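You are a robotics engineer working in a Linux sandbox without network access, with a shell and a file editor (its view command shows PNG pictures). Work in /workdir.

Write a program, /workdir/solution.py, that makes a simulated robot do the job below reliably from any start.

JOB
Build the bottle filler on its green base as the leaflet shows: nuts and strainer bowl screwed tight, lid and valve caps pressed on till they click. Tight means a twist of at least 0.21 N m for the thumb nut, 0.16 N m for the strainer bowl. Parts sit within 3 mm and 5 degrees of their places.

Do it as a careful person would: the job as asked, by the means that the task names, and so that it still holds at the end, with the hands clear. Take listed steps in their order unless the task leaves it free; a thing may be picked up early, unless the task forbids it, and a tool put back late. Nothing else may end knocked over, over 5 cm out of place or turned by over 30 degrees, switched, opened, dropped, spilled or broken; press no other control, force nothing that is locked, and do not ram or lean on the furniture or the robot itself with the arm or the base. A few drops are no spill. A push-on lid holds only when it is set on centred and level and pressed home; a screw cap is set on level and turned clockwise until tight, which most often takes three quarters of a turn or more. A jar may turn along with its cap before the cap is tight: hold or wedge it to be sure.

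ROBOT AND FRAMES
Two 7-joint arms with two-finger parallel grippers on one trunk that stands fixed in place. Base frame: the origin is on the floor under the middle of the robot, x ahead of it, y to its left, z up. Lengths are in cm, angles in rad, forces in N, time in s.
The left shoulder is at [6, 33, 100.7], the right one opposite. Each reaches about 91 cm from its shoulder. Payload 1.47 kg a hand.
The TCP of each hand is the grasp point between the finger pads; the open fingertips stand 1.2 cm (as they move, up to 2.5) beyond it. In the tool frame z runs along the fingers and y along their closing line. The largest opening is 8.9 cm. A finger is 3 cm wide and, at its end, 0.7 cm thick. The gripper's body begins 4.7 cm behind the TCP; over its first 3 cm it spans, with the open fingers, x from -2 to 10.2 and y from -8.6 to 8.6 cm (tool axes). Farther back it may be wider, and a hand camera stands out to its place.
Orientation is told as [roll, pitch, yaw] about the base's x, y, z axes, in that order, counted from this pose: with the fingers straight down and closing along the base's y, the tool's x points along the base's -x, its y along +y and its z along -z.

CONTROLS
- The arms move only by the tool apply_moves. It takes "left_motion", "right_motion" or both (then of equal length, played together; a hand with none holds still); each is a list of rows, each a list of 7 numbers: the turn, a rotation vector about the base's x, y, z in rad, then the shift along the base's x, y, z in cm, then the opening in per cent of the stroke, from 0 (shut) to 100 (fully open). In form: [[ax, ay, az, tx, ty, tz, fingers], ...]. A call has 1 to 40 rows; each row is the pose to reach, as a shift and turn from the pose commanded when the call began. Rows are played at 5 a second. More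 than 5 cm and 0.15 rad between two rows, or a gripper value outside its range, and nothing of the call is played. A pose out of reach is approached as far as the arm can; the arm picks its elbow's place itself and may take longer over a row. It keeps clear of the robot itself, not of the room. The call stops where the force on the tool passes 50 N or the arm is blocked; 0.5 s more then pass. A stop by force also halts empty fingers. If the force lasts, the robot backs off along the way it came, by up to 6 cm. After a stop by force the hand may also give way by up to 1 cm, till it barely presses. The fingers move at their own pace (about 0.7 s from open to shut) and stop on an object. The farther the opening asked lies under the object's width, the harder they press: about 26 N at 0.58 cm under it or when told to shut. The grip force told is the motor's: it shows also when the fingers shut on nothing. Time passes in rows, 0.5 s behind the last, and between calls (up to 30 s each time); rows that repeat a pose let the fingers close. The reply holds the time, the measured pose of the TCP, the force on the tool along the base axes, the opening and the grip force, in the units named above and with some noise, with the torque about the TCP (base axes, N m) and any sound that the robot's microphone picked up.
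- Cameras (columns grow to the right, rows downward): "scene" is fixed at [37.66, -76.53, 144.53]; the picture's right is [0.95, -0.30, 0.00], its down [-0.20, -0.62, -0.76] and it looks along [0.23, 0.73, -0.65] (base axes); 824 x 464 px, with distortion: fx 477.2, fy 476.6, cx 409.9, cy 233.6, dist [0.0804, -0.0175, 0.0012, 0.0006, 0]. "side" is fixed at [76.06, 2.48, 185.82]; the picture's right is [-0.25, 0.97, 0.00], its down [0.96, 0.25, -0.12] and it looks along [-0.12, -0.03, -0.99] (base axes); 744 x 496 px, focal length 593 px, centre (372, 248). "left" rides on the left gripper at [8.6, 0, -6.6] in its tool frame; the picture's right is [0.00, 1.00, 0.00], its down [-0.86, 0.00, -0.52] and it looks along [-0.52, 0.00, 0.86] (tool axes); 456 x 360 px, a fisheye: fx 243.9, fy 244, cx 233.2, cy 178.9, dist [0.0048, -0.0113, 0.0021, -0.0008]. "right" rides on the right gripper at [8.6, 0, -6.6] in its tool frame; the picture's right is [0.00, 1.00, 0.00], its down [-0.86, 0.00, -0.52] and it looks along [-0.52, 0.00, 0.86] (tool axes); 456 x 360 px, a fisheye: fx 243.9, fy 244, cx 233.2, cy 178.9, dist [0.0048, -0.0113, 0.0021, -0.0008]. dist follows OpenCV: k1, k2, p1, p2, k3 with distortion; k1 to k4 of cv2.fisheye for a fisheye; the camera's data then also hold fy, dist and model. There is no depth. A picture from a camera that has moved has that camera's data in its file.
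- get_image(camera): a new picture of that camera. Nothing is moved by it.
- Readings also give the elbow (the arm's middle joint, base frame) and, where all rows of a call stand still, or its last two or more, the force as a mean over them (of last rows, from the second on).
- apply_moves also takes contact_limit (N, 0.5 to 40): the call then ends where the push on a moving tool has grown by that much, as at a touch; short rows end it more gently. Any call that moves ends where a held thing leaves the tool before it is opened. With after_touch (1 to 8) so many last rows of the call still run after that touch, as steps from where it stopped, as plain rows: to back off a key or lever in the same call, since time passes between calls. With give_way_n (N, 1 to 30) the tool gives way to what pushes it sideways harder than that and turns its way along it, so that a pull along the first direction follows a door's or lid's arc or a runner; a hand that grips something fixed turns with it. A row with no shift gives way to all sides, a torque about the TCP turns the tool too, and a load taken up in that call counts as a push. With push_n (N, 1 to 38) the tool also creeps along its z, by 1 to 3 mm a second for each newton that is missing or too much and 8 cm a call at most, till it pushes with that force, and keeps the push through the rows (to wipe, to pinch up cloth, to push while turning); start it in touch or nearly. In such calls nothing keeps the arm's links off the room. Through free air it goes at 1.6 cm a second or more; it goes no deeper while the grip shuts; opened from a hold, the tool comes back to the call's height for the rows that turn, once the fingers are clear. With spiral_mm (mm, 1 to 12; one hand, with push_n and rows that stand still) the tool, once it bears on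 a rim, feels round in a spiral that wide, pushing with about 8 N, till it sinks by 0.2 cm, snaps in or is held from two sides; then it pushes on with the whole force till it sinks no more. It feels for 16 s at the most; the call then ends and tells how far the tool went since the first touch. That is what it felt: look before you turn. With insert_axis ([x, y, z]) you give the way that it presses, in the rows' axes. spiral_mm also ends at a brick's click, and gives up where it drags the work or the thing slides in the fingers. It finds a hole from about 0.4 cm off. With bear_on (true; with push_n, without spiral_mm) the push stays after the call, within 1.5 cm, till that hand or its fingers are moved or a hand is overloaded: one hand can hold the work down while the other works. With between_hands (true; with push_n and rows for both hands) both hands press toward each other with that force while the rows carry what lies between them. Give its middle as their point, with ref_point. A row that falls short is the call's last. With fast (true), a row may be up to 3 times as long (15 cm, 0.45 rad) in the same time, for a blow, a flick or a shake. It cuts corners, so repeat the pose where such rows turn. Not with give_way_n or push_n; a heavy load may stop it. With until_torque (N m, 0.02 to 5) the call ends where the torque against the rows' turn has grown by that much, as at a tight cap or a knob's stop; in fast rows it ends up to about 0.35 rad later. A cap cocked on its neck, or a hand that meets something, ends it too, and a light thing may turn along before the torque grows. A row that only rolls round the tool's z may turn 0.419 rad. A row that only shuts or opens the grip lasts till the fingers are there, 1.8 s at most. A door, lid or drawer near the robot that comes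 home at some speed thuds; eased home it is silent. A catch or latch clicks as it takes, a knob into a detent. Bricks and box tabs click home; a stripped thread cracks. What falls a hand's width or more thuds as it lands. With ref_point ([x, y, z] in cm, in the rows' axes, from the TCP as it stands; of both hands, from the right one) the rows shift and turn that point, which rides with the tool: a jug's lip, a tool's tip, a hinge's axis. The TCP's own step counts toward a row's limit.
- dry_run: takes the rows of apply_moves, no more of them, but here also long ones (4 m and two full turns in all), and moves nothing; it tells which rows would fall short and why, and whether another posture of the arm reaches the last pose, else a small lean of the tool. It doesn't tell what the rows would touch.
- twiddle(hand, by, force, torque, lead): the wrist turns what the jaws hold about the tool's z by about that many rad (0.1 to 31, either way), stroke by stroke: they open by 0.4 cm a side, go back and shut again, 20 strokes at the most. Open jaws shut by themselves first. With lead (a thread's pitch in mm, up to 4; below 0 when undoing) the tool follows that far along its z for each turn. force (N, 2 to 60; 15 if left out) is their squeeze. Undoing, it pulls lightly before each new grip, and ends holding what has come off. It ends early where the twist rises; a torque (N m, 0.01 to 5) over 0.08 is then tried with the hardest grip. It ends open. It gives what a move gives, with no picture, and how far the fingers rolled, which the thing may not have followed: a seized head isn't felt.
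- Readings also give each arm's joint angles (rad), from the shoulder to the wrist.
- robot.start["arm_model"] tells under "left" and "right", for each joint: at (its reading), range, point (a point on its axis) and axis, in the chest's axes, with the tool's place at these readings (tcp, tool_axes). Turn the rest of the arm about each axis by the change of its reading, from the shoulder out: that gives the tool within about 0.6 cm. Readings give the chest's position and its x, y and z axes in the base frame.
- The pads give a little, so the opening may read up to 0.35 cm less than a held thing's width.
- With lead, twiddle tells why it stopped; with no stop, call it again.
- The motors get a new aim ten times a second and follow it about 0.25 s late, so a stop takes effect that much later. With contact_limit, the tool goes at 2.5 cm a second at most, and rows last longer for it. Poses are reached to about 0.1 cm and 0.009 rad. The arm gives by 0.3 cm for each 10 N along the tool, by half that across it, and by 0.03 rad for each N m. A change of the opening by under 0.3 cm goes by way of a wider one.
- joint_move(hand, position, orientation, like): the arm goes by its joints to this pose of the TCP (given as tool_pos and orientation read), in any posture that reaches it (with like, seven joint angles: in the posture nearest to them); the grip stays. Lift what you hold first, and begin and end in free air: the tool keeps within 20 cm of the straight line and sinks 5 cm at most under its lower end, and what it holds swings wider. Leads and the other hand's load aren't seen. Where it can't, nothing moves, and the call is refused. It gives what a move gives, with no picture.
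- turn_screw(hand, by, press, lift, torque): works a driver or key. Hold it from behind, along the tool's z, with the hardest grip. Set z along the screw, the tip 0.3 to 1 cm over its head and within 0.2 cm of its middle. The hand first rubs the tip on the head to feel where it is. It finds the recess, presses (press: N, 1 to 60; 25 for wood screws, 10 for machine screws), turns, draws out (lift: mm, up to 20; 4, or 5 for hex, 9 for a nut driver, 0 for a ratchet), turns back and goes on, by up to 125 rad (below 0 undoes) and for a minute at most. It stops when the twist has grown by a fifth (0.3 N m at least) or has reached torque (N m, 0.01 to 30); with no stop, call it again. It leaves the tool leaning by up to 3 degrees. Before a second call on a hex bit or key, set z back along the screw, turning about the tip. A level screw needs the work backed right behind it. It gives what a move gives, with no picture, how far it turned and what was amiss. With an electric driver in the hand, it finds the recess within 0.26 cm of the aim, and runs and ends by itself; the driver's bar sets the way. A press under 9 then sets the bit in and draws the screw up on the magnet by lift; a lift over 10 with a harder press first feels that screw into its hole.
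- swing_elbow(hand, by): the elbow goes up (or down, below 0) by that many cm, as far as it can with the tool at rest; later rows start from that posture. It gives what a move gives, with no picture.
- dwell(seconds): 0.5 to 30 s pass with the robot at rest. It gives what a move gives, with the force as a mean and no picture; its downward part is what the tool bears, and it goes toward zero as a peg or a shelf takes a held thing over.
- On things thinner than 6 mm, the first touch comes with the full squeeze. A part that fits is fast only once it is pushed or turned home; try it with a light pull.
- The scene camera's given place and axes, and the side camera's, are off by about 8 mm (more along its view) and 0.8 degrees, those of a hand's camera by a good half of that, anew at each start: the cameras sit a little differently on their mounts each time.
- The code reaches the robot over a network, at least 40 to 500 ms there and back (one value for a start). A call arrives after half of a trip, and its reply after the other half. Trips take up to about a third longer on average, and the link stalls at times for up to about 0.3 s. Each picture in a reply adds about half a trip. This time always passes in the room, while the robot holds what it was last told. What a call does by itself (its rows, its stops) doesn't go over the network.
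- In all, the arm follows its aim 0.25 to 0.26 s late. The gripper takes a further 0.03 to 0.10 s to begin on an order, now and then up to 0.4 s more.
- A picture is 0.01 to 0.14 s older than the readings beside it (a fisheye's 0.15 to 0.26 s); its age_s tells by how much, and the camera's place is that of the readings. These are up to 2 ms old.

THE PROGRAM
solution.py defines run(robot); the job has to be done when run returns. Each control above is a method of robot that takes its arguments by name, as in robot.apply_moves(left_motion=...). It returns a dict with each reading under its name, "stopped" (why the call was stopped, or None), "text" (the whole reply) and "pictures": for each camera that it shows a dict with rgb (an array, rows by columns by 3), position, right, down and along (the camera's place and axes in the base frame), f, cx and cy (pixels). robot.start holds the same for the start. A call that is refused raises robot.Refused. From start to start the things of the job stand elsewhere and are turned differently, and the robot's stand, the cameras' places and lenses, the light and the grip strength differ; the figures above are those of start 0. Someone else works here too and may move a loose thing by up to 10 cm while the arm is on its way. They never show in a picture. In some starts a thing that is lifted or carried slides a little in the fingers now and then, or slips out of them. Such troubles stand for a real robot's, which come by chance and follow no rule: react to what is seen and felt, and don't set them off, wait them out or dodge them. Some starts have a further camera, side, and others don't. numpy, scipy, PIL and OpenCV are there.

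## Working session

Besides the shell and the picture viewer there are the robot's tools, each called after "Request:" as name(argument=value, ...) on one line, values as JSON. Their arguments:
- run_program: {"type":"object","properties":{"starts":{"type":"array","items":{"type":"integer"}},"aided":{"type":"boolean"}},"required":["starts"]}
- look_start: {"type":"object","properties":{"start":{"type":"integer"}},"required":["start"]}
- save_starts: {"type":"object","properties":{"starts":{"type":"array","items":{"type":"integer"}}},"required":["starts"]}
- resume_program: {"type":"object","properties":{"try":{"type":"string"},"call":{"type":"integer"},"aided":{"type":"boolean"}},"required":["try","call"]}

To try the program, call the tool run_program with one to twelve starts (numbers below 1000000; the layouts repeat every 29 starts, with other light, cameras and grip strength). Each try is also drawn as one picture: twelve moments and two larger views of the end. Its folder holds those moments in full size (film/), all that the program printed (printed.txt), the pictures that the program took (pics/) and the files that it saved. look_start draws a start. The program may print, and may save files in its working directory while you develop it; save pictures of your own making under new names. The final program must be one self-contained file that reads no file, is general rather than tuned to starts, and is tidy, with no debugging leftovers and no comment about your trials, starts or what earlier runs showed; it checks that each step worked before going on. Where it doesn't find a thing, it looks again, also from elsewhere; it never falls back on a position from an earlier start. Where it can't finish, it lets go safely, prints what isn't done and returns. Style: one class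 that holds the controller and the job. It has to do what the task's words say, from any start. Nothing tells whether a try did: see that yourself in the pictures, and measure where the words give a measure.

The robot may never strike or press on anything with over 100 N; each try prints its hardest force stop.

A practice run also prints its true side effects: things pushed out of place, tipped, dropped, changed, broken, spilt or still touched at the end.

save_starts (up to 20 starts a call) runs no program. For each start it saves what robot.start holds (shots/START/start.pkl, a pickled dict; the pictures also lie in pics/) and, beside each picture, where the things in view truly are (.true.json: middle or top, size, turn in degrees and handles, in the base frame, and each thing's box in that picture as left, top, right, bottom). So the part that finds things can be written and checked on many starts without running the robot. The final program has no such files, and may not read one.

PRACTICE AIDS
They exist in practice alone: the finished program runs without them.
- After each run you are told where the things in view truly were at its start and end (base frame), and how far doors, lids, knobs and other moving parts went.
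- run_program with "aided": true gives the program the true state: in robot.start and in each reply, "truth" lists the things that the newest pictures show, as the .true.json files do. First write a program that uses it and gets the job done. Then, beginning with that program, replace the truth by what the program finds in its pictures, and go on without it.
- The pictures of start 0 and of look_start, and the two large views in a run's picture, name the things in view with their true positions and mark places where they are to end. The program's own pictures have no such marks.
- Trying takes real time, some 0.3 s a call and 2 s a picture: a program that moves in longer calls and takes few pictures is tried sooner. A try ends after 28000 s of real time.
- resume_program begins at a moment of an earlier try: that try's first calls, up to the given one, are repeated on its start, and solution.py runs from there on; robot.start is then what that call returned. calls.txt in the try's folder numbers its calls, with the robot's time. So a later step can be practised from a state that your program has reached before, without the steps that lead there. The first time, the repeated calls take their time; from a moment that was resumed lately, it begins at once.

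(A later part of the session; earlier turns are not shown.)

```bash
cd /workdir; cat src/d_job.py
```

```text
    # ---------------------------------------------------------------- choosing grasps

    @staticmethod
    def grasps(thing, seat):
        """Tool poses in the thing's frame that suit how it rests now and how it is to rest, each with a cost."""
        sort, leans = thing.kind, (lean_of(thing.pose), lean_of(seat.pose))
        if max(leans) < 45:
            return [(grasp_frame(sort.width, sort.hold_above, tilt), (tilt / 16) ** 2) for tilt in seat.tilts]
        end, low = (frame((0, 0, sort.height), (180, 0, 0)), 0.3) if max(leans) > 135 else (np.eye(4), sort.pinch)
        return [(end @ grasp_frame(sort.width, low, tilt, sideways=True), 0.0) for tilt in (80, 72, 65, 58, -30)]

    @staticmethod
    def headroom(thing, pose, tool):
        """How far the open hand has to rise until its fingertips are clear of the thing's top."""
        tips = place(tool, hand_shape(thing.kind.width + SPREAD)[1])[:, 2].min()
        return place(pose, thing.kind.skin)[:, 2].max() - tips + 1.0

    def stance_cost(self, hand, thing, pose, grasp, depth):
        """How awkward it is for the open hand to stand round the thing at this pose and to rise from there."""
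        tool, before = pose @ grasp, thing.pose
        yaw, _, roll = tool_angles(tool)
        spare = min(self.spare_reach(hand, shifted(tool, UP * up)) for up in (0, depth + 0.8))
        if abs(yaw - 180) > 130 or abs(roll) > 6 or spare < 0.5:
            return np.inf
        rise = max(depth + 0.8, self.headroom(thing, pose, tool))
        spare = min(spare, self.spare_reach(hand, shifted(tool, UP * rise)))
        cost = 0.5 * max(0.0, 3 - spare) ** 2 + abs(yaw - 180) / 300
        thing.pose = pose
        for share in (0, 0.35, 0.7, 1):
            gaps = self.gaps(shifted(tool, UP * rise * share), *hand_shape(thing.kind.width + SPREAD))
            cost += (np.maximum(0, 1.8 - gaps) ** 2).sum() / (1 + 3 * share) if gaps.min() > 0.1 else np.inf
            if np.isinf(cost):
                break
        thing.pose = before
        return cost

    def can_carry(self, plan):
        start = shifted(plan.thing.pose, UP * (plan.thing.sunk + 1.5)) @ plan.grasp
        goal = shifted(plan.seat.pose @ plan.turn, UP * (plan.seat.depth + 0.8)) @ plan.grasp
        load = Record(thing=plan.thing, grip=inverse(plan.grasp))
        return self.route(plan.hand, self.within_reach(plan.hand, start, 0.3), goal, load) is not None

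    def plan(self, thing, seat, whim=0.0):
        """The cheapest way to take the thing and put it in the seat, or None. A whim varies the choice."""
        sort, options = thing.kind, []
        yaws = np.arange(0, 360, 10) if sort.turns is None else np.unique((90 + np.array(sort.turns + (180,))) % 360)
        turn = (yaws[None] - yaws[:, None]) % 360

        def first_sound(limit):
            options.sort(key=lambda option: option.cost)
            while options and options[0].cost < limit:
                option = options.pop(0)
                if self.can_carry(option):
                    return option
            return None

        for grasp, price in self.grasps(thing, seat):
            best = first_sound(price + 4)
            if best:
                return best
            grasps = [frame(turn=(0, 0, yaw)) @ grasp for yaw in yaws]
            for hand in seat.hands:
                take = np.array([self.stance_cost(hand, thing, thing.pose, each, thing.sunk) for each in grasps])
                if np.isinf(take.min()):
                    continue
                put = np.array([self.stance_cost(hand, thing, seat.pose, each, seat.depth) for each in grasps])
                cost = take[:, None] + put + np.minimum(turn, 360 - turn) / 300 + price
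                cost += whim * (self.random.random() + self.random.random((len(yaws), 1)) + self.random.random(len(yaws)))
                if sort.turns is not None:
                    cost[~np.isin(turn, sort.turns)] = np.inf
                i, k = np.unravel_index(cost.argmin(), cost.shape)
                options.append(Record(thing=thing, hand=hand, grasp=grasps[i], seat=seat, cost=cost[i, k],
                                      turn=frame(turn=(0, 0, turn[i, k]))))
        return first_sound(np.inf)

    def free_spots(self, thing, hand, rest):
        """Places on the bench, well apart, with room for the thing resting so. Those come first that are
        near, and that this hand reaches from straight above."""
        spots, chosen = [], []
        for x in np.arange(FRONT + 6, FRONT + 16, 3.0):
            for y in np.arange(-52, 48, 2.5):
                pose = frame((x, y, self.bench)) @ rest
                room = min(self.gaps(pose, thing.kind.solids, thing.kind.skin, thing)[1:], default=5.0)
                spare = self.spare_reach(hand, tool_frame((x, y, self.bench + 8), 180))
                if room > 3.5 and (x < 62 or abs(y) > 24):
                    away = np.linalg.norm(pose[:2, 3] - thing.pose[:2, 3])
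                    spots.append((away + 30 * max(0.0, 5 - room) + 100 * (spare < 4), pose))
        for _, pose in sorted(spots, key=lambda spot: spot[0]):
            if all(np.linalg.norm(pose[:2, 3] - other[:2, 3]) > 7 for other in chosen):
                chosen.append(pose)
        return chosen

    def better_seats(self, thing, hand):
        """Where a thing can go that can't be built in from where it is: upright if it can be, else lying
        across the bench, from where it can be stood up."""
        sort, lean = thing.kind, lean_of(thing.pose)
        if sort is SPOUT:
            for slot in self.all_of(RACK)[0].pose @ [frame(at) for part, at, _ in RACK_SLOTS if part is SPOUT]:
                if all(np.linalg.norm(other.pose[:3, 3] - slot[:3, 3]) > 2 for other in self.all_of(SPOUT)):
                    yield new_seat(slot, 6.0)
        elif lean < 135:
            yield from (new_seat(spot) for spot in self.free_spots(thing, hand, np.eye(4)))
        if lean > 45:
            for yaw in (90, -90):
                rest = frame(turn=(0, 0, yaw)) @ resting(sort, sort.leans[1])
                yield from (new_seat(spot) for spot in self.free_spots(thing, hand, rest)[:4])

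    # ---------------------------------------------------------------- taking and putting

    def pick(self, plan):
        """Looks at the thing from above, grips it and lifts it. Says whether the hand holds it."""
        hand, thing, sort = plan.hand, plan.thing, plan.thing.kind
        expected = thing.pose
        above = UP * max(3.0, self.headroom(thing, expected, expected @ plan.grasp))
        self.take_over(hand)
        self.opening[hand] = round(sort.width + SPREAD, 2)
        if not self.travel(hand, self.within_reach(hand, shifted(expected @ plan.grasp, above), 0.5)):
            return False
        view = self.look(hand)
        self.take_stock(view)
        pose = None if thing.missed else self.confirm([view], thing)
        if pose is None:
            self.miss(thing)
            return False
        thing.pose = pose
        self.note("pick", hand, thing)
        if any(other.missed for other in self.things) or np.abs(step_to(expected, thing.pose)[3:]).max() > 1.0:
            return False
        pose = thing.pose @ plan.grasp
        if not (self.settle(hand, self.within_reach(hand, shifted(pose, above), 0.3)) and self.lower(hand, pose, 8, 0.5)):
            self.rise(hand, above[2])
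            return False
        self.settle(hand, pose)
        self.grip(hand, sort.width - 0.9)
        width = self.reading[hand + "_grip_width"]
        if abs(width - sort.width + 0.1) > 0.35:
            self.note("bad width", width)
            self.grip(hand, sort.width + SPREAD)
            self.rise(hand, above[2])
            return False
        view = self.look(hand)
        _, turn, _, x, _, z = step_to(np.eye(4), inverse(self.tool(view)) @ pose)
        grip = nudge([x, 0, z, 0, turn, 0]) @ inverse(plan.grasp)
        self.held = Record(thing=thing, hand=hand, grip=grip, width=width, seat=plan.seat,
                           origin=new_seat(thing.pose, thing.sunk))
        thing.pose = self.tool(view) @ grip
        seen = self.fit_held(view)
        self.note("gripped", width, thing, seen)
        thing.trace = self.traced(view, thing, seen.pose)
        self.rise(hand, thing.sunk + 1.5)
        thing.sunk = 0.0
        return self.held is not None

    def fit_held(self, view, slide=0.0):
        """Fits the held thing, which can only slide and turn between the pads, near this much lower down."""
        thing, tool = self.held.thing, self.tool(view)
        axes = tool @ frame((0, 0, fingertip(thing.kind.width) - 0.7))
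        doubt = np.array([0.35, 0.02, 0.3, 0, 0.12, 0] if slide else [0.2, 0.02, 0.25, 0, 0.04, 0])
        return self.fit([view], thing, doubt, axes, shifted(tool @ self.held.grip, -slide * UP), loyal=0.08)

    def check_grip(self):
        """Measures how the thing sits in the fingers now. Says whether that is as before."""
        held = self.held
        view = self.look(held.hand)
        result = self.fit_held(view)
        if result.agree < 0.68:
            slid = max((self.fit_held(view, slide) for slide in np.arange(0.01, 3.2, 0.4)), key=lambda fit: fit.agree)
            result = slid if slid.agree > result.agree + 0.08 else result
        grip = inverse(self.tool(view)) @ result.pose
        change = step_to(held.grip, grip)
        self.note("held", held.thing, self.reading[held.hand + "_grip_width"], change * (57, 57, 57, 1, 1, 1), result.agree)
        if result.agree < 0.4 or (np.linalg.norm(change[3:]) < 0.2 and np.linalg.norm(change[:3]) < 0.04):
            return True
        held.grip, held.thing.pose = grip, result.pose
        return False

    def carry(self, hand, pose):
        """Carries the held thing to a pose. It may slide on the way, so the grip is checked before each
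        narrow stretch, and those are gone by feel. Says whether it got there."""
        path = None
        for _ in range(9):
            if not self.check_grip() or path is None:
                path = self.route(hand, self.aim[hand], pose @ inverse(self.held.grip), self.held)
            done = False
            if path:
                near = np.array([self.clearance(hand, step, self.held) < 2.5 for step in [self.aim[hand]] + path])
                narrow = near[:-1] | near[1:]
                head = np.append(narrow, False).argmin()
                tail = head + np.append(narrow[head:], True).argmax()
                done = self.play(hand, path[:head], contact_limit=6) and self.play(hand, path[head:tail])
                path = path[tail:]
            if done and not path:
                return True
            if not done:
                path = None
                if not self.held or not self.rise(hand, 1.5):
                    break
        return False

    def misfit(self, seat):
        """How high the held thing stands over its seat, and, if one end is caught, the way to the low end."""
        self.check_grip()
        pose = self.held.thing.pose
        caught = seat.tray and lean_of(pose) > 1.5
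        return pose[2, 3] - seat.pose[2, 3], pose[:3, 2] * (1, 1, 0) / np.linalg.norm(pose[:2, 2]) if caught else None

    def put(self, plan):
        """Carries the held thing to its seat and sets it in, feeling for the way if it meets a rim."""
        hand, seat, thing = plan.hand, plan.seat, plan.thing
        goal, self.held.seat = seat.pose @ plan.turn, seat

        def tool_at(height):
            return shifted(goal, UP * height) @ inverse(self.held.grip)

        if not (self.carry(hand, shifted(goal, UP * (seat.depth + 0.8))) and self.settle(hand, self.aim[hand])):
            return False
        for _ in range(4):
            self.check_grip()
            if not self.settle(hand, tool_at(seat.depth + 0.5)):
                return False
            self.lower(hand, tool_at(-0.6), 5, 0.2)
            if not self.held:
                return False
            self.note("down", thing, step_to(goal, thing.pose) * (57, 57, 57, 1, 1, 1), self.reading[hand + "_wrist_force"])
            height, low_end = self.misfit(seat)
            if height > seat.slack and low_end is None:
                self.play(hand, [self.aim[hand]] * 2, push_n=8, spiral_mm=5, insert_axis=[0, 0, -1])
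                self.lose_aim(hand)
                if not self.held:
                    return False
                self.note("felt", thing, step_to(goal, thing.pose) * (57, 57, 57, 1, 1, 1), self.reading[hand + "_wrist_force"])
                height, low_end = self.misfit(seat)
            if height <= seat.slack and low_end is None:
                return True
            if low_end is not None:
                goal = shifted(goal, 0.15 * low_end)
            if not self.rise(hand, seat.depth + 0.8 - height):
                return False
        return False

    def let_go(self, plan):
        """Opens the hand and lifts it clear. Says whether a picture then shows the thing in its seat."""
        hand, thing, seat = plan.hand, plan.thing, plan.seat
        self.held, thing.trace, thing.sunk = None, None, seat.depth
        thing.pose = shifted(seat.pose, (thing.pose[:3, 3] - seat.pose[:3, 3]) * (1, 1, 0))
        self.grip(hand, thing.kind.width + SPREAD)
        self.rise(hand, max(3.0, self.headroom(thing, thing.pose, self.aim[hand])))
        self.settle(hand, self.aim[hand])
        thing.pose = shifted(thing.pose, -seat.drop * UP)
        view = self.look(hand)
        turning = 0.01 * (thing.kind.turns is not None or lean_of(seat.pose) > 45)
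        level = self.fit([view], thing, np.array([0.12, 0.12, 0, 0, 0, turning]))
        free = self.fit([view], thing, np.array([0.2, 0.2, 0.2, 0.02, 0.02, turning]), start=level.pose)
        self.note("placed", thing, level, free, seat.pose)
        if level.agree < 0.45 and thing.kind not in (STRAINER, LID, CAP, SPOUT):
            self.miss(thing)
            return False
        if seat.tray and lean_of(free.pose) > 1.6 and free.agree > level.agree + 0.15:
            thing.pose = free.pose
            return False
        thing.pose = shifted(thing.pose, (level.pose[:3, 3] - thing.pose[:3, 3]) / 2)
        return True

    def put_away(self, plan):
        """Sets a thing that didn't go into its seat down again, resting as it was taken."""
        thing = plan.thing
        for seat in self.better_seats(thing, plan.hand):
            for yaw in sorted(thing.kind.turns or range(0, 360, 30), key=lambda yaw: min(yaw, 360 - yaw)):
                other = Record(thing=thing, hand=plan.hand, seat=seat, turn=frame(turn=(0, 0, yaw)))
                grasp = other.turn @ inverse(self.held.grip)
                if self.stance_cost(plan.hand, thing, seat.pose, grasp, seat.depth) < np.inf:
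                    if self.put(other):
                        self.let_go(other)
                    if not self.held:
                        return
                    break
        raise RuntimeError("can't set the " + thing.kind.name + " down")

    def carry_out(self, plan):
        """Moves a thing as planned. Says whether it then stands in its seat."""
        self.note("plan", plan.hand, plan.thing, plan.thing.pose @ plan.grasp, plan.seat.pose @ plan.turn @ plan.grasp, plan.cost)
        if not self.pick(plan):
            return False
        if not self.put(plan):
            if self.held:
                self.put_away(plan)
            return False
        self.checkpoint(plan=plan)
        fast = plan.seat.fasten is None or plan.seat.fasten(plan)
        return not plan.thing.missed and self.let_go(plan) and fast

    def rearrange(self, thing, hand, whim):
        """Moves a thing to a handier place. Says whether it then stands upright there."""
        plan = next(filter(None, (self.plan(thing, seat, whim) for seat in self.better_seats(thing, hand))), None)
        if plan is None:
            raise RuntimeError("can't get hold of the " + thing.kind.name)
        return self.carry_out(plan) and lean_of(thing.pose) < 45

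    def install(self, sort, seat):
        """Takes a loose thing of this sort and builds it in. Once one is chosen, it stays with that one."""
        self.find_missed()
        loose = self.all_of(sort, built=False)
        for attempt in range(8):
            plans = [self.plan(thing, seat, 0.5 * attempt) for thing in loose]
            plan = min(filter(None, plans), key=lambda plan: plan.cost, default=None)
            if plan and self.carry_out(plan):
                plan.thing.built = True
                return
            loose = [plan.thing if plan else min(loose, key=lambda thing: thing.pose[0, 3])]
            if not plan:
                self.rearrange(loose[0], seat.hands[0], 0.5 * attempt)
            self.find_missed()
        raise RuntimeError("can't fit the " + sort.name)

    # ---------------------------------------------------------------- fastening

    def screw_tight(self, torque, pitch, plan):
        """Turns the held part down its thread. Says whether it took the torque twice running, and is down."""
        hand, thing = plan.hand, plan.thing
        at, stops = self.aim[hand][:3, 3].copy(), 0
        lowest = at[2] - (thing.pose[2, 3] - plan.seat.pose[2, 3])
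        self.held = None
        self.opening[hand] = round(thing.kind.width + SPREAD, 2)
        for _ in range(8):
            text = self.call("twiddle", hand=hand, by=14, force=20, torque=torque, lead=10 * pitch)["text"]
            self.lose_aim(hand)
            rolled = float(re.search(r"rolled: *(-?[\d.]+)", text).group(1))
            self.note("twiddle", self.measured(hand), self.reading[hand + "_grip_width"])
            stops = (stops if rolled < 1.5 else 0) + ("rose to the torque" in text)
            at[2] = max(lowest, at[2] - pitch * rolled / (2 * np.pi))
            self.settle(hand, tool_frame(at, 180 if stops > 1 else tool_angles(self.aim[hand])[0]))
            if stops > 1:
                break
        thing.pose, thing.trace = shifted(thing.pose, UP * (plan.seat.pose[2, 3] - thing.pose[2, 3])), None
        self.note("screwed", thing, self.fit([self.look(hand)], thing, np.array([0.1, 0.1, 0.3, 0, 0, 0])))
        return stops > 1

    def press_home(self, plan):
        hand = plan.hand
        self.lower(hand, shifted(self.aim[hand], -1.8 * UP), 30, 0.1)
        if self.held:
            self.note("pressed", self.held.thing, step_to(plan.seat.pose, self.held.thing.pose)[3:], self.reading[hand + "_wrist_force"])
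            self.check_grip()
        return True

    # ---------------------------------------------------------------- the job

    def built_at(self, sort, y):
        """The built thing of this sort that is nearest to this place along the base."""
        at = place(self.base.pose, (0, y, 0))
        return min(self.all_of(sort, built=True), key=lambda thing: np.linalg.norm(thing.pose[:2, 3] - at[:2]))

    def add(self, sort, holder, y, offset, z, depth, **options):
        """Builds a part in at this place along the base: at an offset and a height on its holder."""
        self.install(sort, new_seat(self.built_at(holder, y).pose @ frame((0, offset, z)), depth, **options))

    def fetch_nuts(self):
        """Brings the nuts to the front while the way over the base is still open."""
        for nut, hand in zip(sorted(self.all_of(NUT), key=lambda nut: -nut.pose[1, 3]), HANDS):
            for attempt in range(6):
                self.find_missed()
                if self.rearrange(nut, hand, 0.5 * attempt):
                    break

    def add_manifold(self):
        left, right = (place(self.built_at(COLUMN, y).pose, (0, 0, 13)) for y in SOCKETS.values())
        yaw = np.degrees(np.arctan2(right[0] - left[0], left[1] - right[1]))
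        self.install(MANIFOLD, new_seat(frame((left + right) / 2, (0, 0, yaw)), 4.0))

    def steps(self):
        """The job in the leaflet's order: what is to be done, and how."""
        middle = STATIONS[1]
        yield "survey", self.survey
        yield "drip pan", partial(self.add, PAN, BASE, middle, middle, PLATE, 0.55, slack=0.3, tray=True)
        yield "bottle nest", partial(self.add, NEST, PAN, middle, 0, 0.4, 1.4, tray=True)
        for y in STATIONS:
            yield "bottle", partial(self.add, BOTTLE, NEST, y, y - middle, 0.4, 2.4)
        yield "fetching the nuts", self.fetch_nuts
        for y in SOCKETS.values():
            yield "column", partial(self.add, COLUMN, BASE, y, y, PLATE, 3.2)
        yield "manifold", self.add_manifold
        for hand, y in SOCKETS.items():
            yield "thumb nut", partial(self.add, NUT, COLUMN, y, 0, 15.55, 1.45, hands=[hand], tilts=[0], slack=1.2,
                                       fasten=partial(self.screw_tight, 0.3, 0.125))
        yield "strainer bowl", partial(self.add, BOWL, MANIFOLD, INLET, INLET, 2.55, 1.25, hands=["left"], tilts=[0],
                                       slack=0.95, fasten=partial(self.screw_tight, 0.24, 0.2))
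        yield "strainer", partial(self.add, STRAINER, BOWL, INLET, 0, 3.1, 2.8, slack=0.8, drop=1.4)
        yield "lid", partial(self.add, LID, BOWL, INLET, 0, 4.9, 1.2, slack=1.5, fasten=self.press_home)
        for y in STATIONS[::-1]:
            yield "spout", partial(self.add, SPOUT, MANIFOLD, y, y, 2.55 - 6.0, 6.0)
        for y in STATIONS[::-1]:
            yield "valve cap", partial(self.add, CAP, SPOUT, y, 0, 7.4, 1.2, slack=1.4, fasten=self.press_home)

    def build(self):
        for _, step in list(self.steps())[self.done:]:
            step()
            self.done += 1
            self.checkpoint()
        for hand in HANDS:
            self.park(hand)

    def work(self):
        self.build()


def run(robot):
    BottleFiller(robot).work()
```

```bash
cd /workdir; cat src/b_see.py; cat src/z_dev.py; cat build.py
```

```text
class BottleFiller:
    """Sees, moves the arms and does the job."""

    def __init__(self, robot):
        self.robot = robot
        self.reading = robot.start
        self.random = np.random.default_rng(0)
        self.bench = 74.0
        self.region = (48, 92, -58, 56)
        self.things = []
        self.base = None
        self.done = 0
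        self.mount_error = {hand: np.eye(4) for hand in HANDS}
        self.arm_error = {hand: np.zeros(3) for hand in HANDS}
        self.mount = {hand: inverse(self.measured(hand)) @ self.camera_pose(robot.start["pictures"][hand])
                      for hand in HANDS}
        self.aim = {hand: self.measured(hand) for hand in HANDS}
        self.samples = {hand: 1 for hand in HANDS}
        self.shoulder = {hand: np.add(robot.start["chest position"], SHOULDERS[hand]) for hand in HANDS}
        self.opening = {hand: STROKE for hand in HANDS}
        self.held = None

    # ---------------------------------------------------------------- pictures

    def measured(self, hand):
        roll, tilt, yaw = np.degrees(self.reading[hand + "_orientation"])
        return tool_frame(self.reading[hand + "_tool_pos"] + self.arm_error[hand], yaw, tilt, roll)

    @staticmethod
    def camera_pose(picture):
        axes = np.array([picture["right"], picture["down"], picture["along"]]).T
        return nudge([*picture["position"], *Rotation.from_matrix(axes).as_rotvec()])

    def look(self, hand):
        picture = self.robot.get_image(camera=hand)["pictures"][hand]
        return self.make_view(hand, picture, self.reading[hand + "_grip_width"])

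    def make_view(self, hand, picture, opening):
        rgb = np.asarray(picture["rgb"], np.float32)
        rows, columns = np.indices(rgb.shape[:2])
        u, v = (columns - picture["cx"]) / picture["f"], (rows - picture["cy"]) / picture["f"]
        angle = np.hypot(u, v)
        lit = angle < 0.95
        lit[:4] = lit[-4:] = lit[:, :4] = lit[:, -4:] = False
        view = Record(hand=hand, lens=picture, told=self.camera_pose(picture), lit=lit,
                      fingers=np.array(hand_solids(opening)[:11], float),
                      tone=cv2.GaussianBlur(np.sqrt(rgb * 255), (0, 0), 0.6))
        rays = np.stack([u, v, np.cos(angle) / np.sinc(angle / np.pi)], -1) @ view.told[:3, :3].T
        ground = view.told[:3, 3] + rays * (self.bench - view.told[2, 3]) / np.minimum(rays[..., 2:], -0.01)
        wood = (np.abs(ground[..., :2] - (FRONT + 18, 0)) < (17, 54)).all(2) & self.open_pixels(view)
        view.colours = self.sort_colours(rgb, wood if wood.sum() > 300 else lit)
        return view

    @staticmethod
    def sort_colours(rgb, wood):
        """Masks of the parts' colours, judged against the bench's wood so that the light doesn't matter."""
        ratio = np.log(cv2.GaussianBlur(rgb, (0, 0), 0.7) + 6)
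        tint = ratio - ratio.mean(2, keepdims=True)
        odd = np.linalg.norm(tint[wood] - np.median(tint[wood], axis=0), axis=1)
        ratio -= np.median(ratio[wood][odd <= np.median(odd)], axis=0)
        light, red, blue = ratio.mean(2), ratio[..., 0] - ratio[..., 1], ratio[..., 2] - ratio[..., 1]
        white = (light > 0.02) & (blue > 0.07) & (red > -0.2) & (red < -0.02)
        return {"red": (red > 0.3) & (blue > 0.04),
                "orange": (red > 0.24) & (blue < -0.02) & (red > -0.45 * blue),
                "brass": (blue < -0.35) & (red < -0.45 * blue),
                "brown": (red > 0.08) & (red < 0.4) & (blue < -0.05) & (light < -0.1),
                "green": (red < -0.24) & (blue < 0.18),
                "blue": (red < -0.2) & (blue > 0.37),
                "pale": (red < -0.13) & (blue > 0.17) & (blue < 0.52) & (light > -0.6),
                "dark": (light < -0.33) & (np.abs(red + 0.08) < 0.14) & ((blue > 0.05) | (light < -1.1)),
                "steel": (np.abs(red) < 0.14) & (blue > -0.03) & ((blue > 0.045) | (light < -0.2)),
                "white": white,
                "paper": cv2.morphologyEx(white.astype(np.uint8), cv2.MORPH_CLOSE, np.ones((15, 15))) > 0}

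    def eye(self, view):
        return shifted(view.told, self.arm_error[view.hand]) @ self.mount_error[view.hand]

    def tool(self, view):
        """Where the hand was when its camera took the picture."""
        return shifted(view.told, self.arm_error[view.hand]) @ inverse(self.mount[view.hand])

    def project(self, view, points, eye=None):
        x, y, z = np.moveaxis(place(inverse(self.eye(view) if eye is None else eye), points), -1, 0)
        across = np.sqrt(x * x + y * y) + 1e-9
        angle = np.arctan2(across, z)
        lens, square = view.lens, np.minimum(angle, 1.3) ** 2
        k1, k2, k3, k4 = lens["dist"]
        bent = angle * (1 + square * (k1 + square * (k2 + square * (k3 + square * k4)))) / across
        return np.stack([lens["f"] * x * bent + lens["cx"], lens["fy"] * y * bent + lens["cy"]], -1)

    @staticmethod
    def pick_pixels(mask, pixels):
        pixels = np.rint(pixels).astype(int)
        return mask[np.clip(pixels[..., 1], 0, mask.shape[0] - 1), np.clip(pixels[..., 0], 0, mask.shape[1] - 1)]

    def in_sight(self, view, points, of=None):
        """Which points the camera sees past the fingers and past all things but the given one."""
        eye = self.eye(view)[:3, 3]
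        seen = self.pick_pixels(view.lit, self.project(view, points))
        blocks = [(view.fingers, self.tool(view), 0.12)]
        blocks += [(thing.kind.solids, thing.pose, -0.05) for thing in self.things
                   if thing is not of and not thing.missed]
        for solids, pose, grow in blocks:
            back = inverse(pose)
            seen &= ~hidden(solids, place(back, eye), place(back, points), grow)
        return seen

    # ---------------------------------------------------------------- measuring by edges

    def visible_edges(self, view, thing, pose):
        """The thing's edges and outlines that this view shows, in the thing's frame."""
        if thing.trace is not None:
            return thing.trace
        eye = place(inverse(pose), self.eye(view)[:3, 3])
        edges, away = [thing.kind.edges], np.hypot(eye[0], eye[1])
        for radius, z0, z1 in thing.kind.walls:
            for side in (-1, 1) if away > 1.5 * radius else ():
                angle = np.arctan2(eye[1], eye[0]) + side * np.arccos(radius / away)
                x, y = radius * np.cos(angle), radius * np.sin(angle)
                edges.append(line((x, y, z0), (x, y, z1), 0.25))
        edges = np.vstack(edges)
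        shown = ~hidden(thing.kind.solids, eye, edges[:, :3], -0.16)
        return edges[shown & self.in_sight(view, place(pose, edges[:, :3]), thing)]

    def edge_profiles(self, view, edges, pose, reach):
        """The picture's contrast across each edge point, in half pixels out to reach on both sides."""
        pixels = self.project(view, place(pose, edges[:, :3]))
        along = self.project(view, place(pose, edges[:, :3] + 0.02 * edges[:, 3:])) - pixels
        along /= np.linalg.norm(along, axis=1, keepdims=True) + 1e-9
        across = along[:, ::-1] * (-1, 1)
        steps = np.arange(-2 * reach - 1, 2 * reach + 2) / 2
        tone = 0
        for side in (-1, 0, 1):
            at = ((pixels + side * along)[:, None] + across[:, None] * steps[:, None]).astype(np.float32)
            tone = tone + cv2.remap(view.tone, at[..., 0], at[..., 1], cv2.INTER_LINEAR) / 3
        return pixels, across, np.linalg.norm(tone[:, 2:] - tone[:, :-2], axis=2)

    def match_edges(self, view, edges, pose, reach):
        """The nearest clear edge of the picture for each point: pixel, normal and whether there is one."""
        pixels, across, contrast = self.edge_profiles(view, edges, pose, reach)
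        steps = np.arange(-2 * reach + 1, 2 * reach) / 2
        before, here, after = contrast[:, :-2], contrast[:, 1:-1], contrast[:, 2:]
        peaks = here * (here >= np.maximum(before, after)) * (here > 3) * np.exp(-1.4 * (steps / reach) ** 2)
        best = np.arange(len(edges)), peaks.argmax(1)
        bend = before[best] - 2 * here[best] + after[best] - 1e-9
        offset = steps[best[1]] + np.clip(0.25 * (before[best] - after[best]) / bend, -0.5, 0.5)
        return pixels + across * offset[:, None], across, peaks.max(1) > 0

    def fit(self, views, thing, doubt, axes=None, start=None, loyal=0.0):
        """Fits a thing's edges to pictures. doubt says how far it may have shifted and turned along
        the axes (the base's, at the thing's middle, unless given). Returns the pose and the share of
        its edge points that agree. A pose away from the start has to agree better by loyal."""
        start = thing.pose if start is None else start
        axes = frame(place(start, thing.kind.solids[0, :3])) if axes is None else axes
        free = np.diag(doubt)[np.flatnonzero(doubt)]
        local = inverse(axes) @ start

        def posed(amounts):
            return axes @ nudge(amounts @ free) @ local

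        def sighted(amounts):
            seen = [(view, self.visible_edges(view, thing, posed(amounts))) for view in views]
            return [(view, edges) for view, edges in seen if len(edges) >= 12]

        def gather(measure, seen, amounts, reach):
            parts = [measure(view, edges, posed(amounts), reach) for view, edges in seen]
            return [np.concatenate(part) for part in zip(*parts)]

        def slopes(seen, amounts, across):
            poses = [posed(amounts + step) for step in np.vstack([0 * amounts, 0.01 * np.eye(len(free))])]
            pixels = np.hstack([self.project(view, [place(pose, edges[:, :3]) for pose in poses])
                                for view, edges in seen])
            return ((pixels[1:] - pixels[0]) * across).sum(2).T / 0.01, pixels[0]

        def sampled(amounts):
            for scale in (1.0, 0.4, 0.15):
                seen = sighted(amounts)
                if not seen:
                    break
                _, across, contrast = gather(self.edge_profiles, seen, amounts, 24)
                slope, _ = slopes(seen, amounts, across)
                blur = max(0.6, scale * np.median(np.linalg.norm(slope, axis=1)) / 5)
                contrast = gaussian_filter1d(contrast / (contrast + 15), 2 * blur, axis=1)
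                trials = scale * self.random.normal(size=(300 * len(free), len(free)))
                trials[0] = 0
                steps = np.clip(np.rint(48 + 2 * trials @ slope.T).astype(int), 0, 96)
                score = contrast[np.arange(len(slope)), steps].mean(1) - 0.003 * ((amounts + trials) ** 2).sum(1)
                amounts = amounts + trials[score.argmax()]
            return amounts

        def refined(amounts):
            seen = sighted(amounts)
            if not seen:
                return Record(pose=start, agree=0.0, count=0)
            for reach in (3, 2, 2):
                found, across, good = gather(self.match_edges, seen, amounts, reach)
                for _ in range(3):
                    slope, pixels = slopes(seen, amounts, across)
                    miss = ((found - pixels) * across).sum(1)
                    weight = good / (1 + (miss / 0.7) ** 2)
                    normal = slope.T @ (slope * weight[:, None]) + np.eye(len(free))
                    amounts = amounts + np.linalg.solve(normal, slope.T @ (weight * miss) - amounts)
            return Record(pose=posed(amounts), agree=np.mean(good & (np.abs(miss) < 1.1)), count=len(miss))

        near, far = refined(np.zeros(len(free))), refined(sampled(np.zeros(len(free))))
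        return far if far.agree > near.agree + loyal else near

    def fit_standing(self, views, thing):
        """Fits a thing that keeps its height and its lean."""
        size, turn = max(0.35, thing.kind.solids[0, 4] / 25), 0.03 * (thing.kind.turns is not None)
        if thing.kind.width and 10 < lean_of(thing.pose) < 170:
            size, turn = 0.5, 0.1
        doubt = np.array([size, size, 0, 0, 0, turn])
        return self.fit(views, thing, doubt, start=self.fit(views, thing, doubt).pose)

    def traced(self, view, thing, pose):
        """The edges that this view shows of the thing near the pose, just where it shows them."""
        edges = self.visible_edges(view, thing, pose)
        found, across, good = self.match_edges(view, edges, pose, 2)
        points, along = place(pose, edges[:, :3]), edges[:, 3:] @ pose[:3, :3].T
        sideways = np.cross(along, points - self.eye(view)[:3, 3])
        sideways /= np.linalg.norm(sideways, axis=1, keepdims=True)
        pixels = self.project(view, points)
        rate = ((self.project(view, points + 0.01 * sideways) - pixels) * across).sum(1) / 0.01
        points += sideways * (((found - pixels) * across).sum(1) / rate)[:, None]
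        return np.hstack([place(inverse(thing.pose), points), along @ thing.pose[:3, :3]])[good]

    def colour_share(self, view, thing, pose):
        """How much of the thing's patch has its colour in this view; None if the view hardly shows it."""
        core = place(pose, thing.kind.core)
        shown = self.in_sight(view, core, thing)
        if shown.mean() < 0.5:
            return None
        return self.pick_pixels(view.colours[thing.kind.colour], self.project(view, core[shown])).mean()

    # ---------------------------------------------------------------- finding by colour

    def open_pixels(self, view):
        """The pixels that show neither the fingers nor a known thing."""
        covers = [(view.fingers, self.tool(view))]
        covers += [(thing.kind.solids, thing.pose) for thing in self.things if not thing.missed]
        mask = view.lit.astype(np.uint8)
        for solids, pose in covers:
            for solid in solids:
                pixels = self.project(view, place(pose, hull(tuple(solid))))
                if self.pick_pixels(view.lit, pixels).any():
                    cv2.fillConvexPoly(mask, cv2.convexHull(np.rint(pixels).astype(np.int32)), 0)
        return mask > 0

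    def spots(self, views, sort, rest, yaws):
        """Poses on the bench where the views show a patch of this sort's colour and size, best first."""
        step = max(0.3, sort.solids[0, 4] / 25)
        near, far, right, left = self.region
        near += 24 * (sort is LEAFLET)
        grid = np.mgrid[near:far:step, right:left:step, self.bench:self.bench + 0.5].reshape(3, -1).T
        core, halo = place(rest, sort.core), place(rest, sort.halo)
        middle = core[core[:, 2] < core[:, 2].min() + 9].mean(0)
        masks = [self.open_pixels(view) for view in views]
        masks = [(view, clear, view.colours[sort.colour] & clear) for view, clear in zip(views, masks)]
        votes = [self.pick_pixels(cv2.blur(colour.astype(np.float32), (15, 15)), self.project(view, grid + middle))
                 for view, _, colour in masks]
        grid = grid[np.argsort(-np.sum(votes, 0))[:min(4000, (np.max(votes, 0) > 0.25).sum())]]
        if not len(grid):
            return []

        def score(at, yaw, thin=1):
            turn = frame(turn=(0, 0, yaw))
            inner, outer = at[:, None] + place(turn, core[::thin]), at[:, None, None] + place(turn, halo[:, ::thin])
            hits = total = most = 0
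            for view, clear, colour in masks:
                inside, around = self.project(view, inner), self.project(view, outer)
                shown = self.pick_pixels(clear, inside).mean(1)
                weight = shown / np.linalg.norm(at - self.eye(view)[:3, 3], axis=1) ** 4
                spill = self.pick_pixels(colour, around).all(1).mean(1)
                hits = hits + weight * (self.pick_pixels(colour, inside).mean(1) - spill)
                total, most = total + weight * shown, np.maximum(most, shown)
            return hits / (total + 1e-12) * np.minimum(1, most / (0.4 if sort is LEAFLET else 0.7))

        rough = np.array([score(grid, yaw, len(core) // 12 | 1) for yaw in yaws[::2]])
        turns, rough = np.array(yaws[::2])[rough.argmax(0)], rough.max(0)
        found = []
        while rough.max() > 0.4 and len(found) < 6:
            best = rough.argmax()
            close = np.linalg.norm(grid - grid[best], axis=1) < max(1.6 * sort.solids[0, 3], 0.5 * sort.solids[0, 4])
            at = grid[close][np.argsort(-rough[close])[:80]]
            tried = [yaw for yaw in yaws if abs(yaw - turns[best]) < 7]
            fine = np.array([score(at, yaw) for yaw in tried])
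            row = fine.max(1).argmax()
            found.append((fine.max(), frame(at[fine[row] > fine.max() - 0.02].mean(0), (0, 0, tried[row]))))
            rough[close] = 0
        return sorted(found, key=lambda spot: -spot[0])

    def candidates(self, views, sort, lean, count):
        """The likeliest poses of such things resting at this lean, each with a score from colour and edges."""
        rest = resting(sort, lean)
        if sort.turns is None:
            yaws = (0,) if lean % 180 == 0 else np.arange(0, 360 if lean > 90 else 180, 6)
        else:
            yaws = np.arange(-33, 34, 3) if sort.width is None else np.arange(-90, 90, 3)
        found = []
        for score, spot in self.spots(views, sort, rest, yaws)[:count]:
            if score < 0.45:
                break
            nearest = sorted(views, key=lambda view: np.linalg.norm(self.eye(view)[:2, 3] - spot[:2, 3]))[:3]
            for turn in (0, 180) if sort is MANIFOLD or 0 < lean <= 90 else (0,):
                result = self.fit_standing(nearest, new_thing(sort, spot @ frame(turn=(0, 0, turn)) @ rest))
                self.note("candidate", sort.name, score, result)
                if result.agree > 0.4 and score + result.agree > (1.65 if sort.colour in ("white", "steel") else 1.1):
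                    found.append((score + 2 * result.agree + 0.1 * (lean == 0), result.pose))
        return found

    def find(self, views, sort, count, fallen=False):
        """Adds things of this sort from the views until count of them are known. Says whether they are."""
        def wanted():
            return count - sum(not thing.missed for thing in self.all_of(sort))

        leans = () if wanted() <= 0 else sort.leans if fallen else sort.leans[:1]
        found = sum((self.candidates(views, sort, lean, wanted() + 1) for lean in leans), [])
        for _, pose in sorted(found, key=lambda candidate: -candidate[0]):
            inside = place(pose, np.vstack([sort.core, sort.solids[:, :3]]))
            if wanted() > 0 and all(distance(other.kind.solids, place(inverse(other.pose), inside)).min() > -0.3
                                    for other in self.things if not other.missed):
                self.adopt(new_thing(sort, pose))
        return wanted() <= 0

    def all_of(self, sort, built=None):
        return [thing for thing in self.things if thing.kind is sort and built in (None, thing.built)]

    def adopt(self, found):
        """A find takes the place of the nearest thing of its sort that was missed, or is a new thing."""
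        missed = [thing for thing in self.things if thing.kind is found.kind and thing.missed]
        if missed:
            thing = min(missed, key=lambda thing: np.linalg.norm(thing.missed.near - found.pose[:2, 3]))
            thing.pose, thing.missed, thing.sunk, thing.built = found.pose, None, 0.0, False
        else:
            self.things.append(found)

    # ---------------------------------------------------------------- calibration

    def calibrate(self, views):
        """Finds the base's pose, how each camera really sits on its hand, and how far the arms disagree."""
        base, matches = self.base, []
        for view in views:
            result = self.fit([view], base, np.array([0.7, 0.7, 0.7, 0, 0, 0.01]))
            result = self.fit([view], base, np.array([0.2, 0.2, 0.3, 0.01, 0.01, 0.01]), start=result.pose)
            self.note('view', view.hand, result)
            if result.agree > 0.5 and result.count > 60:
                edges = self.visible_edges(view, base, result.pose)
                matches.append((view, edges, *self.match_edges(view, edges, result.pose, 2)))

        def misses(values):
            base.pose = frame(values[:3], (0, 0, values[3]))
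            self.mount_error = dict(zip(HANDS, (nudge(values[4:10]), nudge(values[10:16]))))
            self.arm_error = dict(zip(HANDS, (values[16:], -values[16:])))
            parts = [values[4:] / ([1.0, 1.0, 1.0, 0.02, 0.02, 0.02] * 2 + [0.3] * 3)]
            for view, edges, found, across, good in matches:
                parts.append(((self.project(view, place(base.pose, edges[:, :3])) - found) * across).sum(1)[good])
            return np.concatenate(parts)

        values = np.array([*base.pose[:3, 3], yaw_of(base.pose)] + [0.0] * 15)
        sizes = [1.0] * 4 + [1.0, 1.0, 1.0, 0.02, 0.02, 0.02] * 2 + [1.0] * 3
        for scale in (3.0, 0.6, 0.5, 0.5):
            values = least_squares(misses, values, loss="cauchy", f_scale=scale, x_scale=sizes).x
            misses(values)
            matches = [(view, edges, *self.match_edges(view, edges, base.pose, 2)) for view, edges, *_ in matches]
        self.bench = values[2]
        self.note('calibration', values, np.median(np.abs(misses(values))))
        return all(sum(match[0].hand == hand for match in matches) >= 3 for hand in HANDS)


# ---- development only
import pickle, base64, time as _time, warnings; warnings.simplefilter("ignore")
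np.set_printoptions(suppress=True, precision=2, linewidth=220)
QUIET = {"candidate", "view"}
def _show(x):
    if isinstance(x, Record):
        if hasattr(x, "kind"): return "%s %s%s" % (x.kind.name, _show(x.pose), _true(x))
        return "[%s agree %.2f n %d%s]" % (_show(x.pose), x.agree, x.count, " col %.2f shown %.2f" % (x.colour, x.shown) if hasattr(x, "colour") else "")
    if isinstance(x, np.ndarray) and x.shape == (4, 4):
        if x[2, 2] < -0.3: return "%s ytr %s" % (x[:3, 3], np.round(tool_angles(x), 1))
        return "%s rpy %s" % (x[:3, 3], np.round(Rotation.from_matrix(x[:3, :3]).as_euler("xyz", degrees=True), 1))
    if isinstance(x, float): return "%.2f" % x
    return str(x)
TRUTH = {"now": [], "all": {}}
NAMES = {'sample bottle': 'bottle', 'filler column': 'column', 'filling spout': 'spout'}
def _true(x):
    c = place(x.pose, (0, 0, x.kind.height / 2))
    ts = [t for t in TRUTH["now"] if NAMES.get(t["name"], t["name"]) == x.kind.name]
    if not ts: return ""
    t = min(ts, key=lambda t: np.linalg.norm(c - t["centre"]))
    d = t["centre"] - c
    return " {T%s y%.0f t%s}" % (d, t["yaw"] + 90, t.get("tilt")) if np.linalg.norm(d) < 12 else ""
def print(*a):
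    import builtins
    with open("log.txt", "a") as f: builtins.print(*a, file=f)
    if str(a[0]).startswith(("The", "Trace", "cpu", "Not", "Done")): builtins.print(*a)
if "geo" in globals(): del print
def _note(self, *a):
    if a[0] not in QUIET: print("#%d" % getattr(self.robot, "n", 0), "%.0fs" % (self.reading or {}).get("time_s", 0), *[_show(x) for x in a])
BottleFiller.note = _note
KINDS = {k.name: k for k in (BASE, LEAFLET, RACK, PAN, NEST, BOTTLE, COLUMN, MANIFOLD, NUT, BOWL, STRAINER, LID, SPOUT, CAP)}
class Spy:
    def __init__(s, r, n=0): s.r = r; s.n = n; s.start = r.start; s.Refused = r.Refused
    def __getattr__(s, name):
        f = getattr(s.r, name)
        def g(**k):
            s.n += 1
            out = f(**k)
            if name == "get_image" and out.get("truth") is not None:
                t = out["truth"]; TRUTH["now"] = t["things"] if isinstance(t, dict) else t
                with open("truth.pkl", "ab") as ff: pickle.dump((s.n, TRUTH["now"]), ff)
            if name != "get_image":
                extra = [l for l in out["text"].split("\n") if not l.startswith(("left", "right", "chest", "time_s"))]
                if extra: print("#%d   > %s" % (s.n, " | ".join(extra)))
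            return out
        return g
class _P(pickle.Pickler):
    def persistent_id(s, o):
        if isinstance(o, Record) and hasattr(o, "hold_above"): return o.name
        if isinstance(o, BottleFiller): return "self"
        if type(o).__name__ == "method": return "method " + o.__name__
class _U(pickle.Unpickler):
    def persistent_load(s, n): return getattr(s.j, n[7:]) if n.startswith("method ") else KINDS[n]
def _checkpoint(self, **extra):
    d = {k: v for k, v in self.__dict__.items() if k not in ("robot", "reading", "views")}
    d["dev"] = extra
    if hasattr(self.robot, "n"):
        try:
            with open("state_%04d.pkl" % self.robot.n, "wb") as f: _P(f).dump(d)
        except Exception as e: print("Trace checkpoint", e)
BottleFiller.checkpoint = _checkpoint
def _upto(self, n):
    for _, step in list(self.steps())[self.done:n]:
        step(); self.done += 1; self.checkpoint()
BottleFiller.upto = _upto
def restore(robot, blob):
    import io
    j = BottleFiller.__new__(BottleFiller)
    u = _U(io.BytesIO(blob)); u.j = j; j.__dict__.update(u.load()); j.robot = robot; j.reading = robot.start
    return j
RESUME = None
FRESH = "j.work()"
def run(robot):
    if RESUME:
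        j = restore(Spy(robot, RESUME[0]), base64.b64decode(RESUME[1]))
        code = RESUME[2]
    else:
        j = BottleFiller(Spy(robot)); code = FRESH
    try:
        exec(code, {**globals(), "j": j})
    except Exception:
        import traceback; print("Trace " + traceback.format_exc()[-600:]); j.checkpoint()
    print("cpu", _time.process_time(), "sim", j.reading["time_s"], "calls", j.robot.n)
"""build.py [run call [code-or-file]]  -> solution.py with the development aids"""
import sys,glob,base64,os
s=''.join(open(f).read() for f in sorted(glob.glob('/workdir/src/[a-z]_*.py')))
if len(sys.argv)==2: s=s.replace('FRESH = "j.work()"','FRESH = %r'%sys.argv[1])
if len(sys.argv)>2:
    f='/workdir/runs/%s/state_%04d.pkl'%(sys.argv[1],int(sys.argv[2]))
    code=sys.argv[3] if len(sys.argv)>3 else 'j.build()'
    if os.path.exists(code): code=open(code).read()
    s=s.replace('RESUME = None','RESUME = %r'%((int(sys.argv[2]),base64.b64encode(open(f,'rb').read()).decode(),code),))
open('/workdir/solution.py','w').write(s)
compile(s,'solution.py','exec')
```

```bash
cd /workdir; python3 build.py; cat sh.py ed.py
```

```text
import sys,re
# compact view of a log: sh.py dir [regex] [from] [to]
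d=sys.argv[1]; pat=sys.argv[2] if len(sys.argv)>2 else '.'; a=int(sys.argv[3]) if len(sys.argv)>3 else 0; b=int(sys.argv[4]) if len(sys.argv)>4 else 10**9
import glob
for f in sorted(glob.glob('/workdir/runs/'+d+'/log.txt')):
  print('==',f.split('/')[-2])
  n=0
  for l in open(f):
    m=re.match(r'#(\d+)',l); n=int(m.group(1)) if m else n
    if not(a<=n<=b) or not re.search(pat,l): continue
    l=l.rstrip().replace('the force on the tool changed by as much as was asked; the commanded pose now lies on the row\'s line, as far along as the tool got','TOUCH').replace('np.float64','')
    l=re.sub(r' rpy \[ *-?0\. +-?0\. +(\S+) *\]',r' y\1',l); l=re.sub(r' +',' ',l).replace('[ ','[').replace(' ]',']').replace(' rpy ',' ').replace(' agree ',' a')
    l=re.sub(r'(\.\d\d)\d+',r'\1',l)
    print(l[:300])
def sub(p,a,b,n=1):
    p='/workdir/src/'+p; s=open(p).read(); assert s.count(a)>=1,(p,a); assert n is None or s.count(a)==n,(p,a,s.count(a)); open(p,'w').write(s.replace(a,b))
def between(p,a,b,new):
    p='/workdir/src/'+p; s=open(p).read(); i=s.index(a); k=s.index(b,i) if b else len(s); open(p,'w').write(s[:i]+new+s[k:])
```

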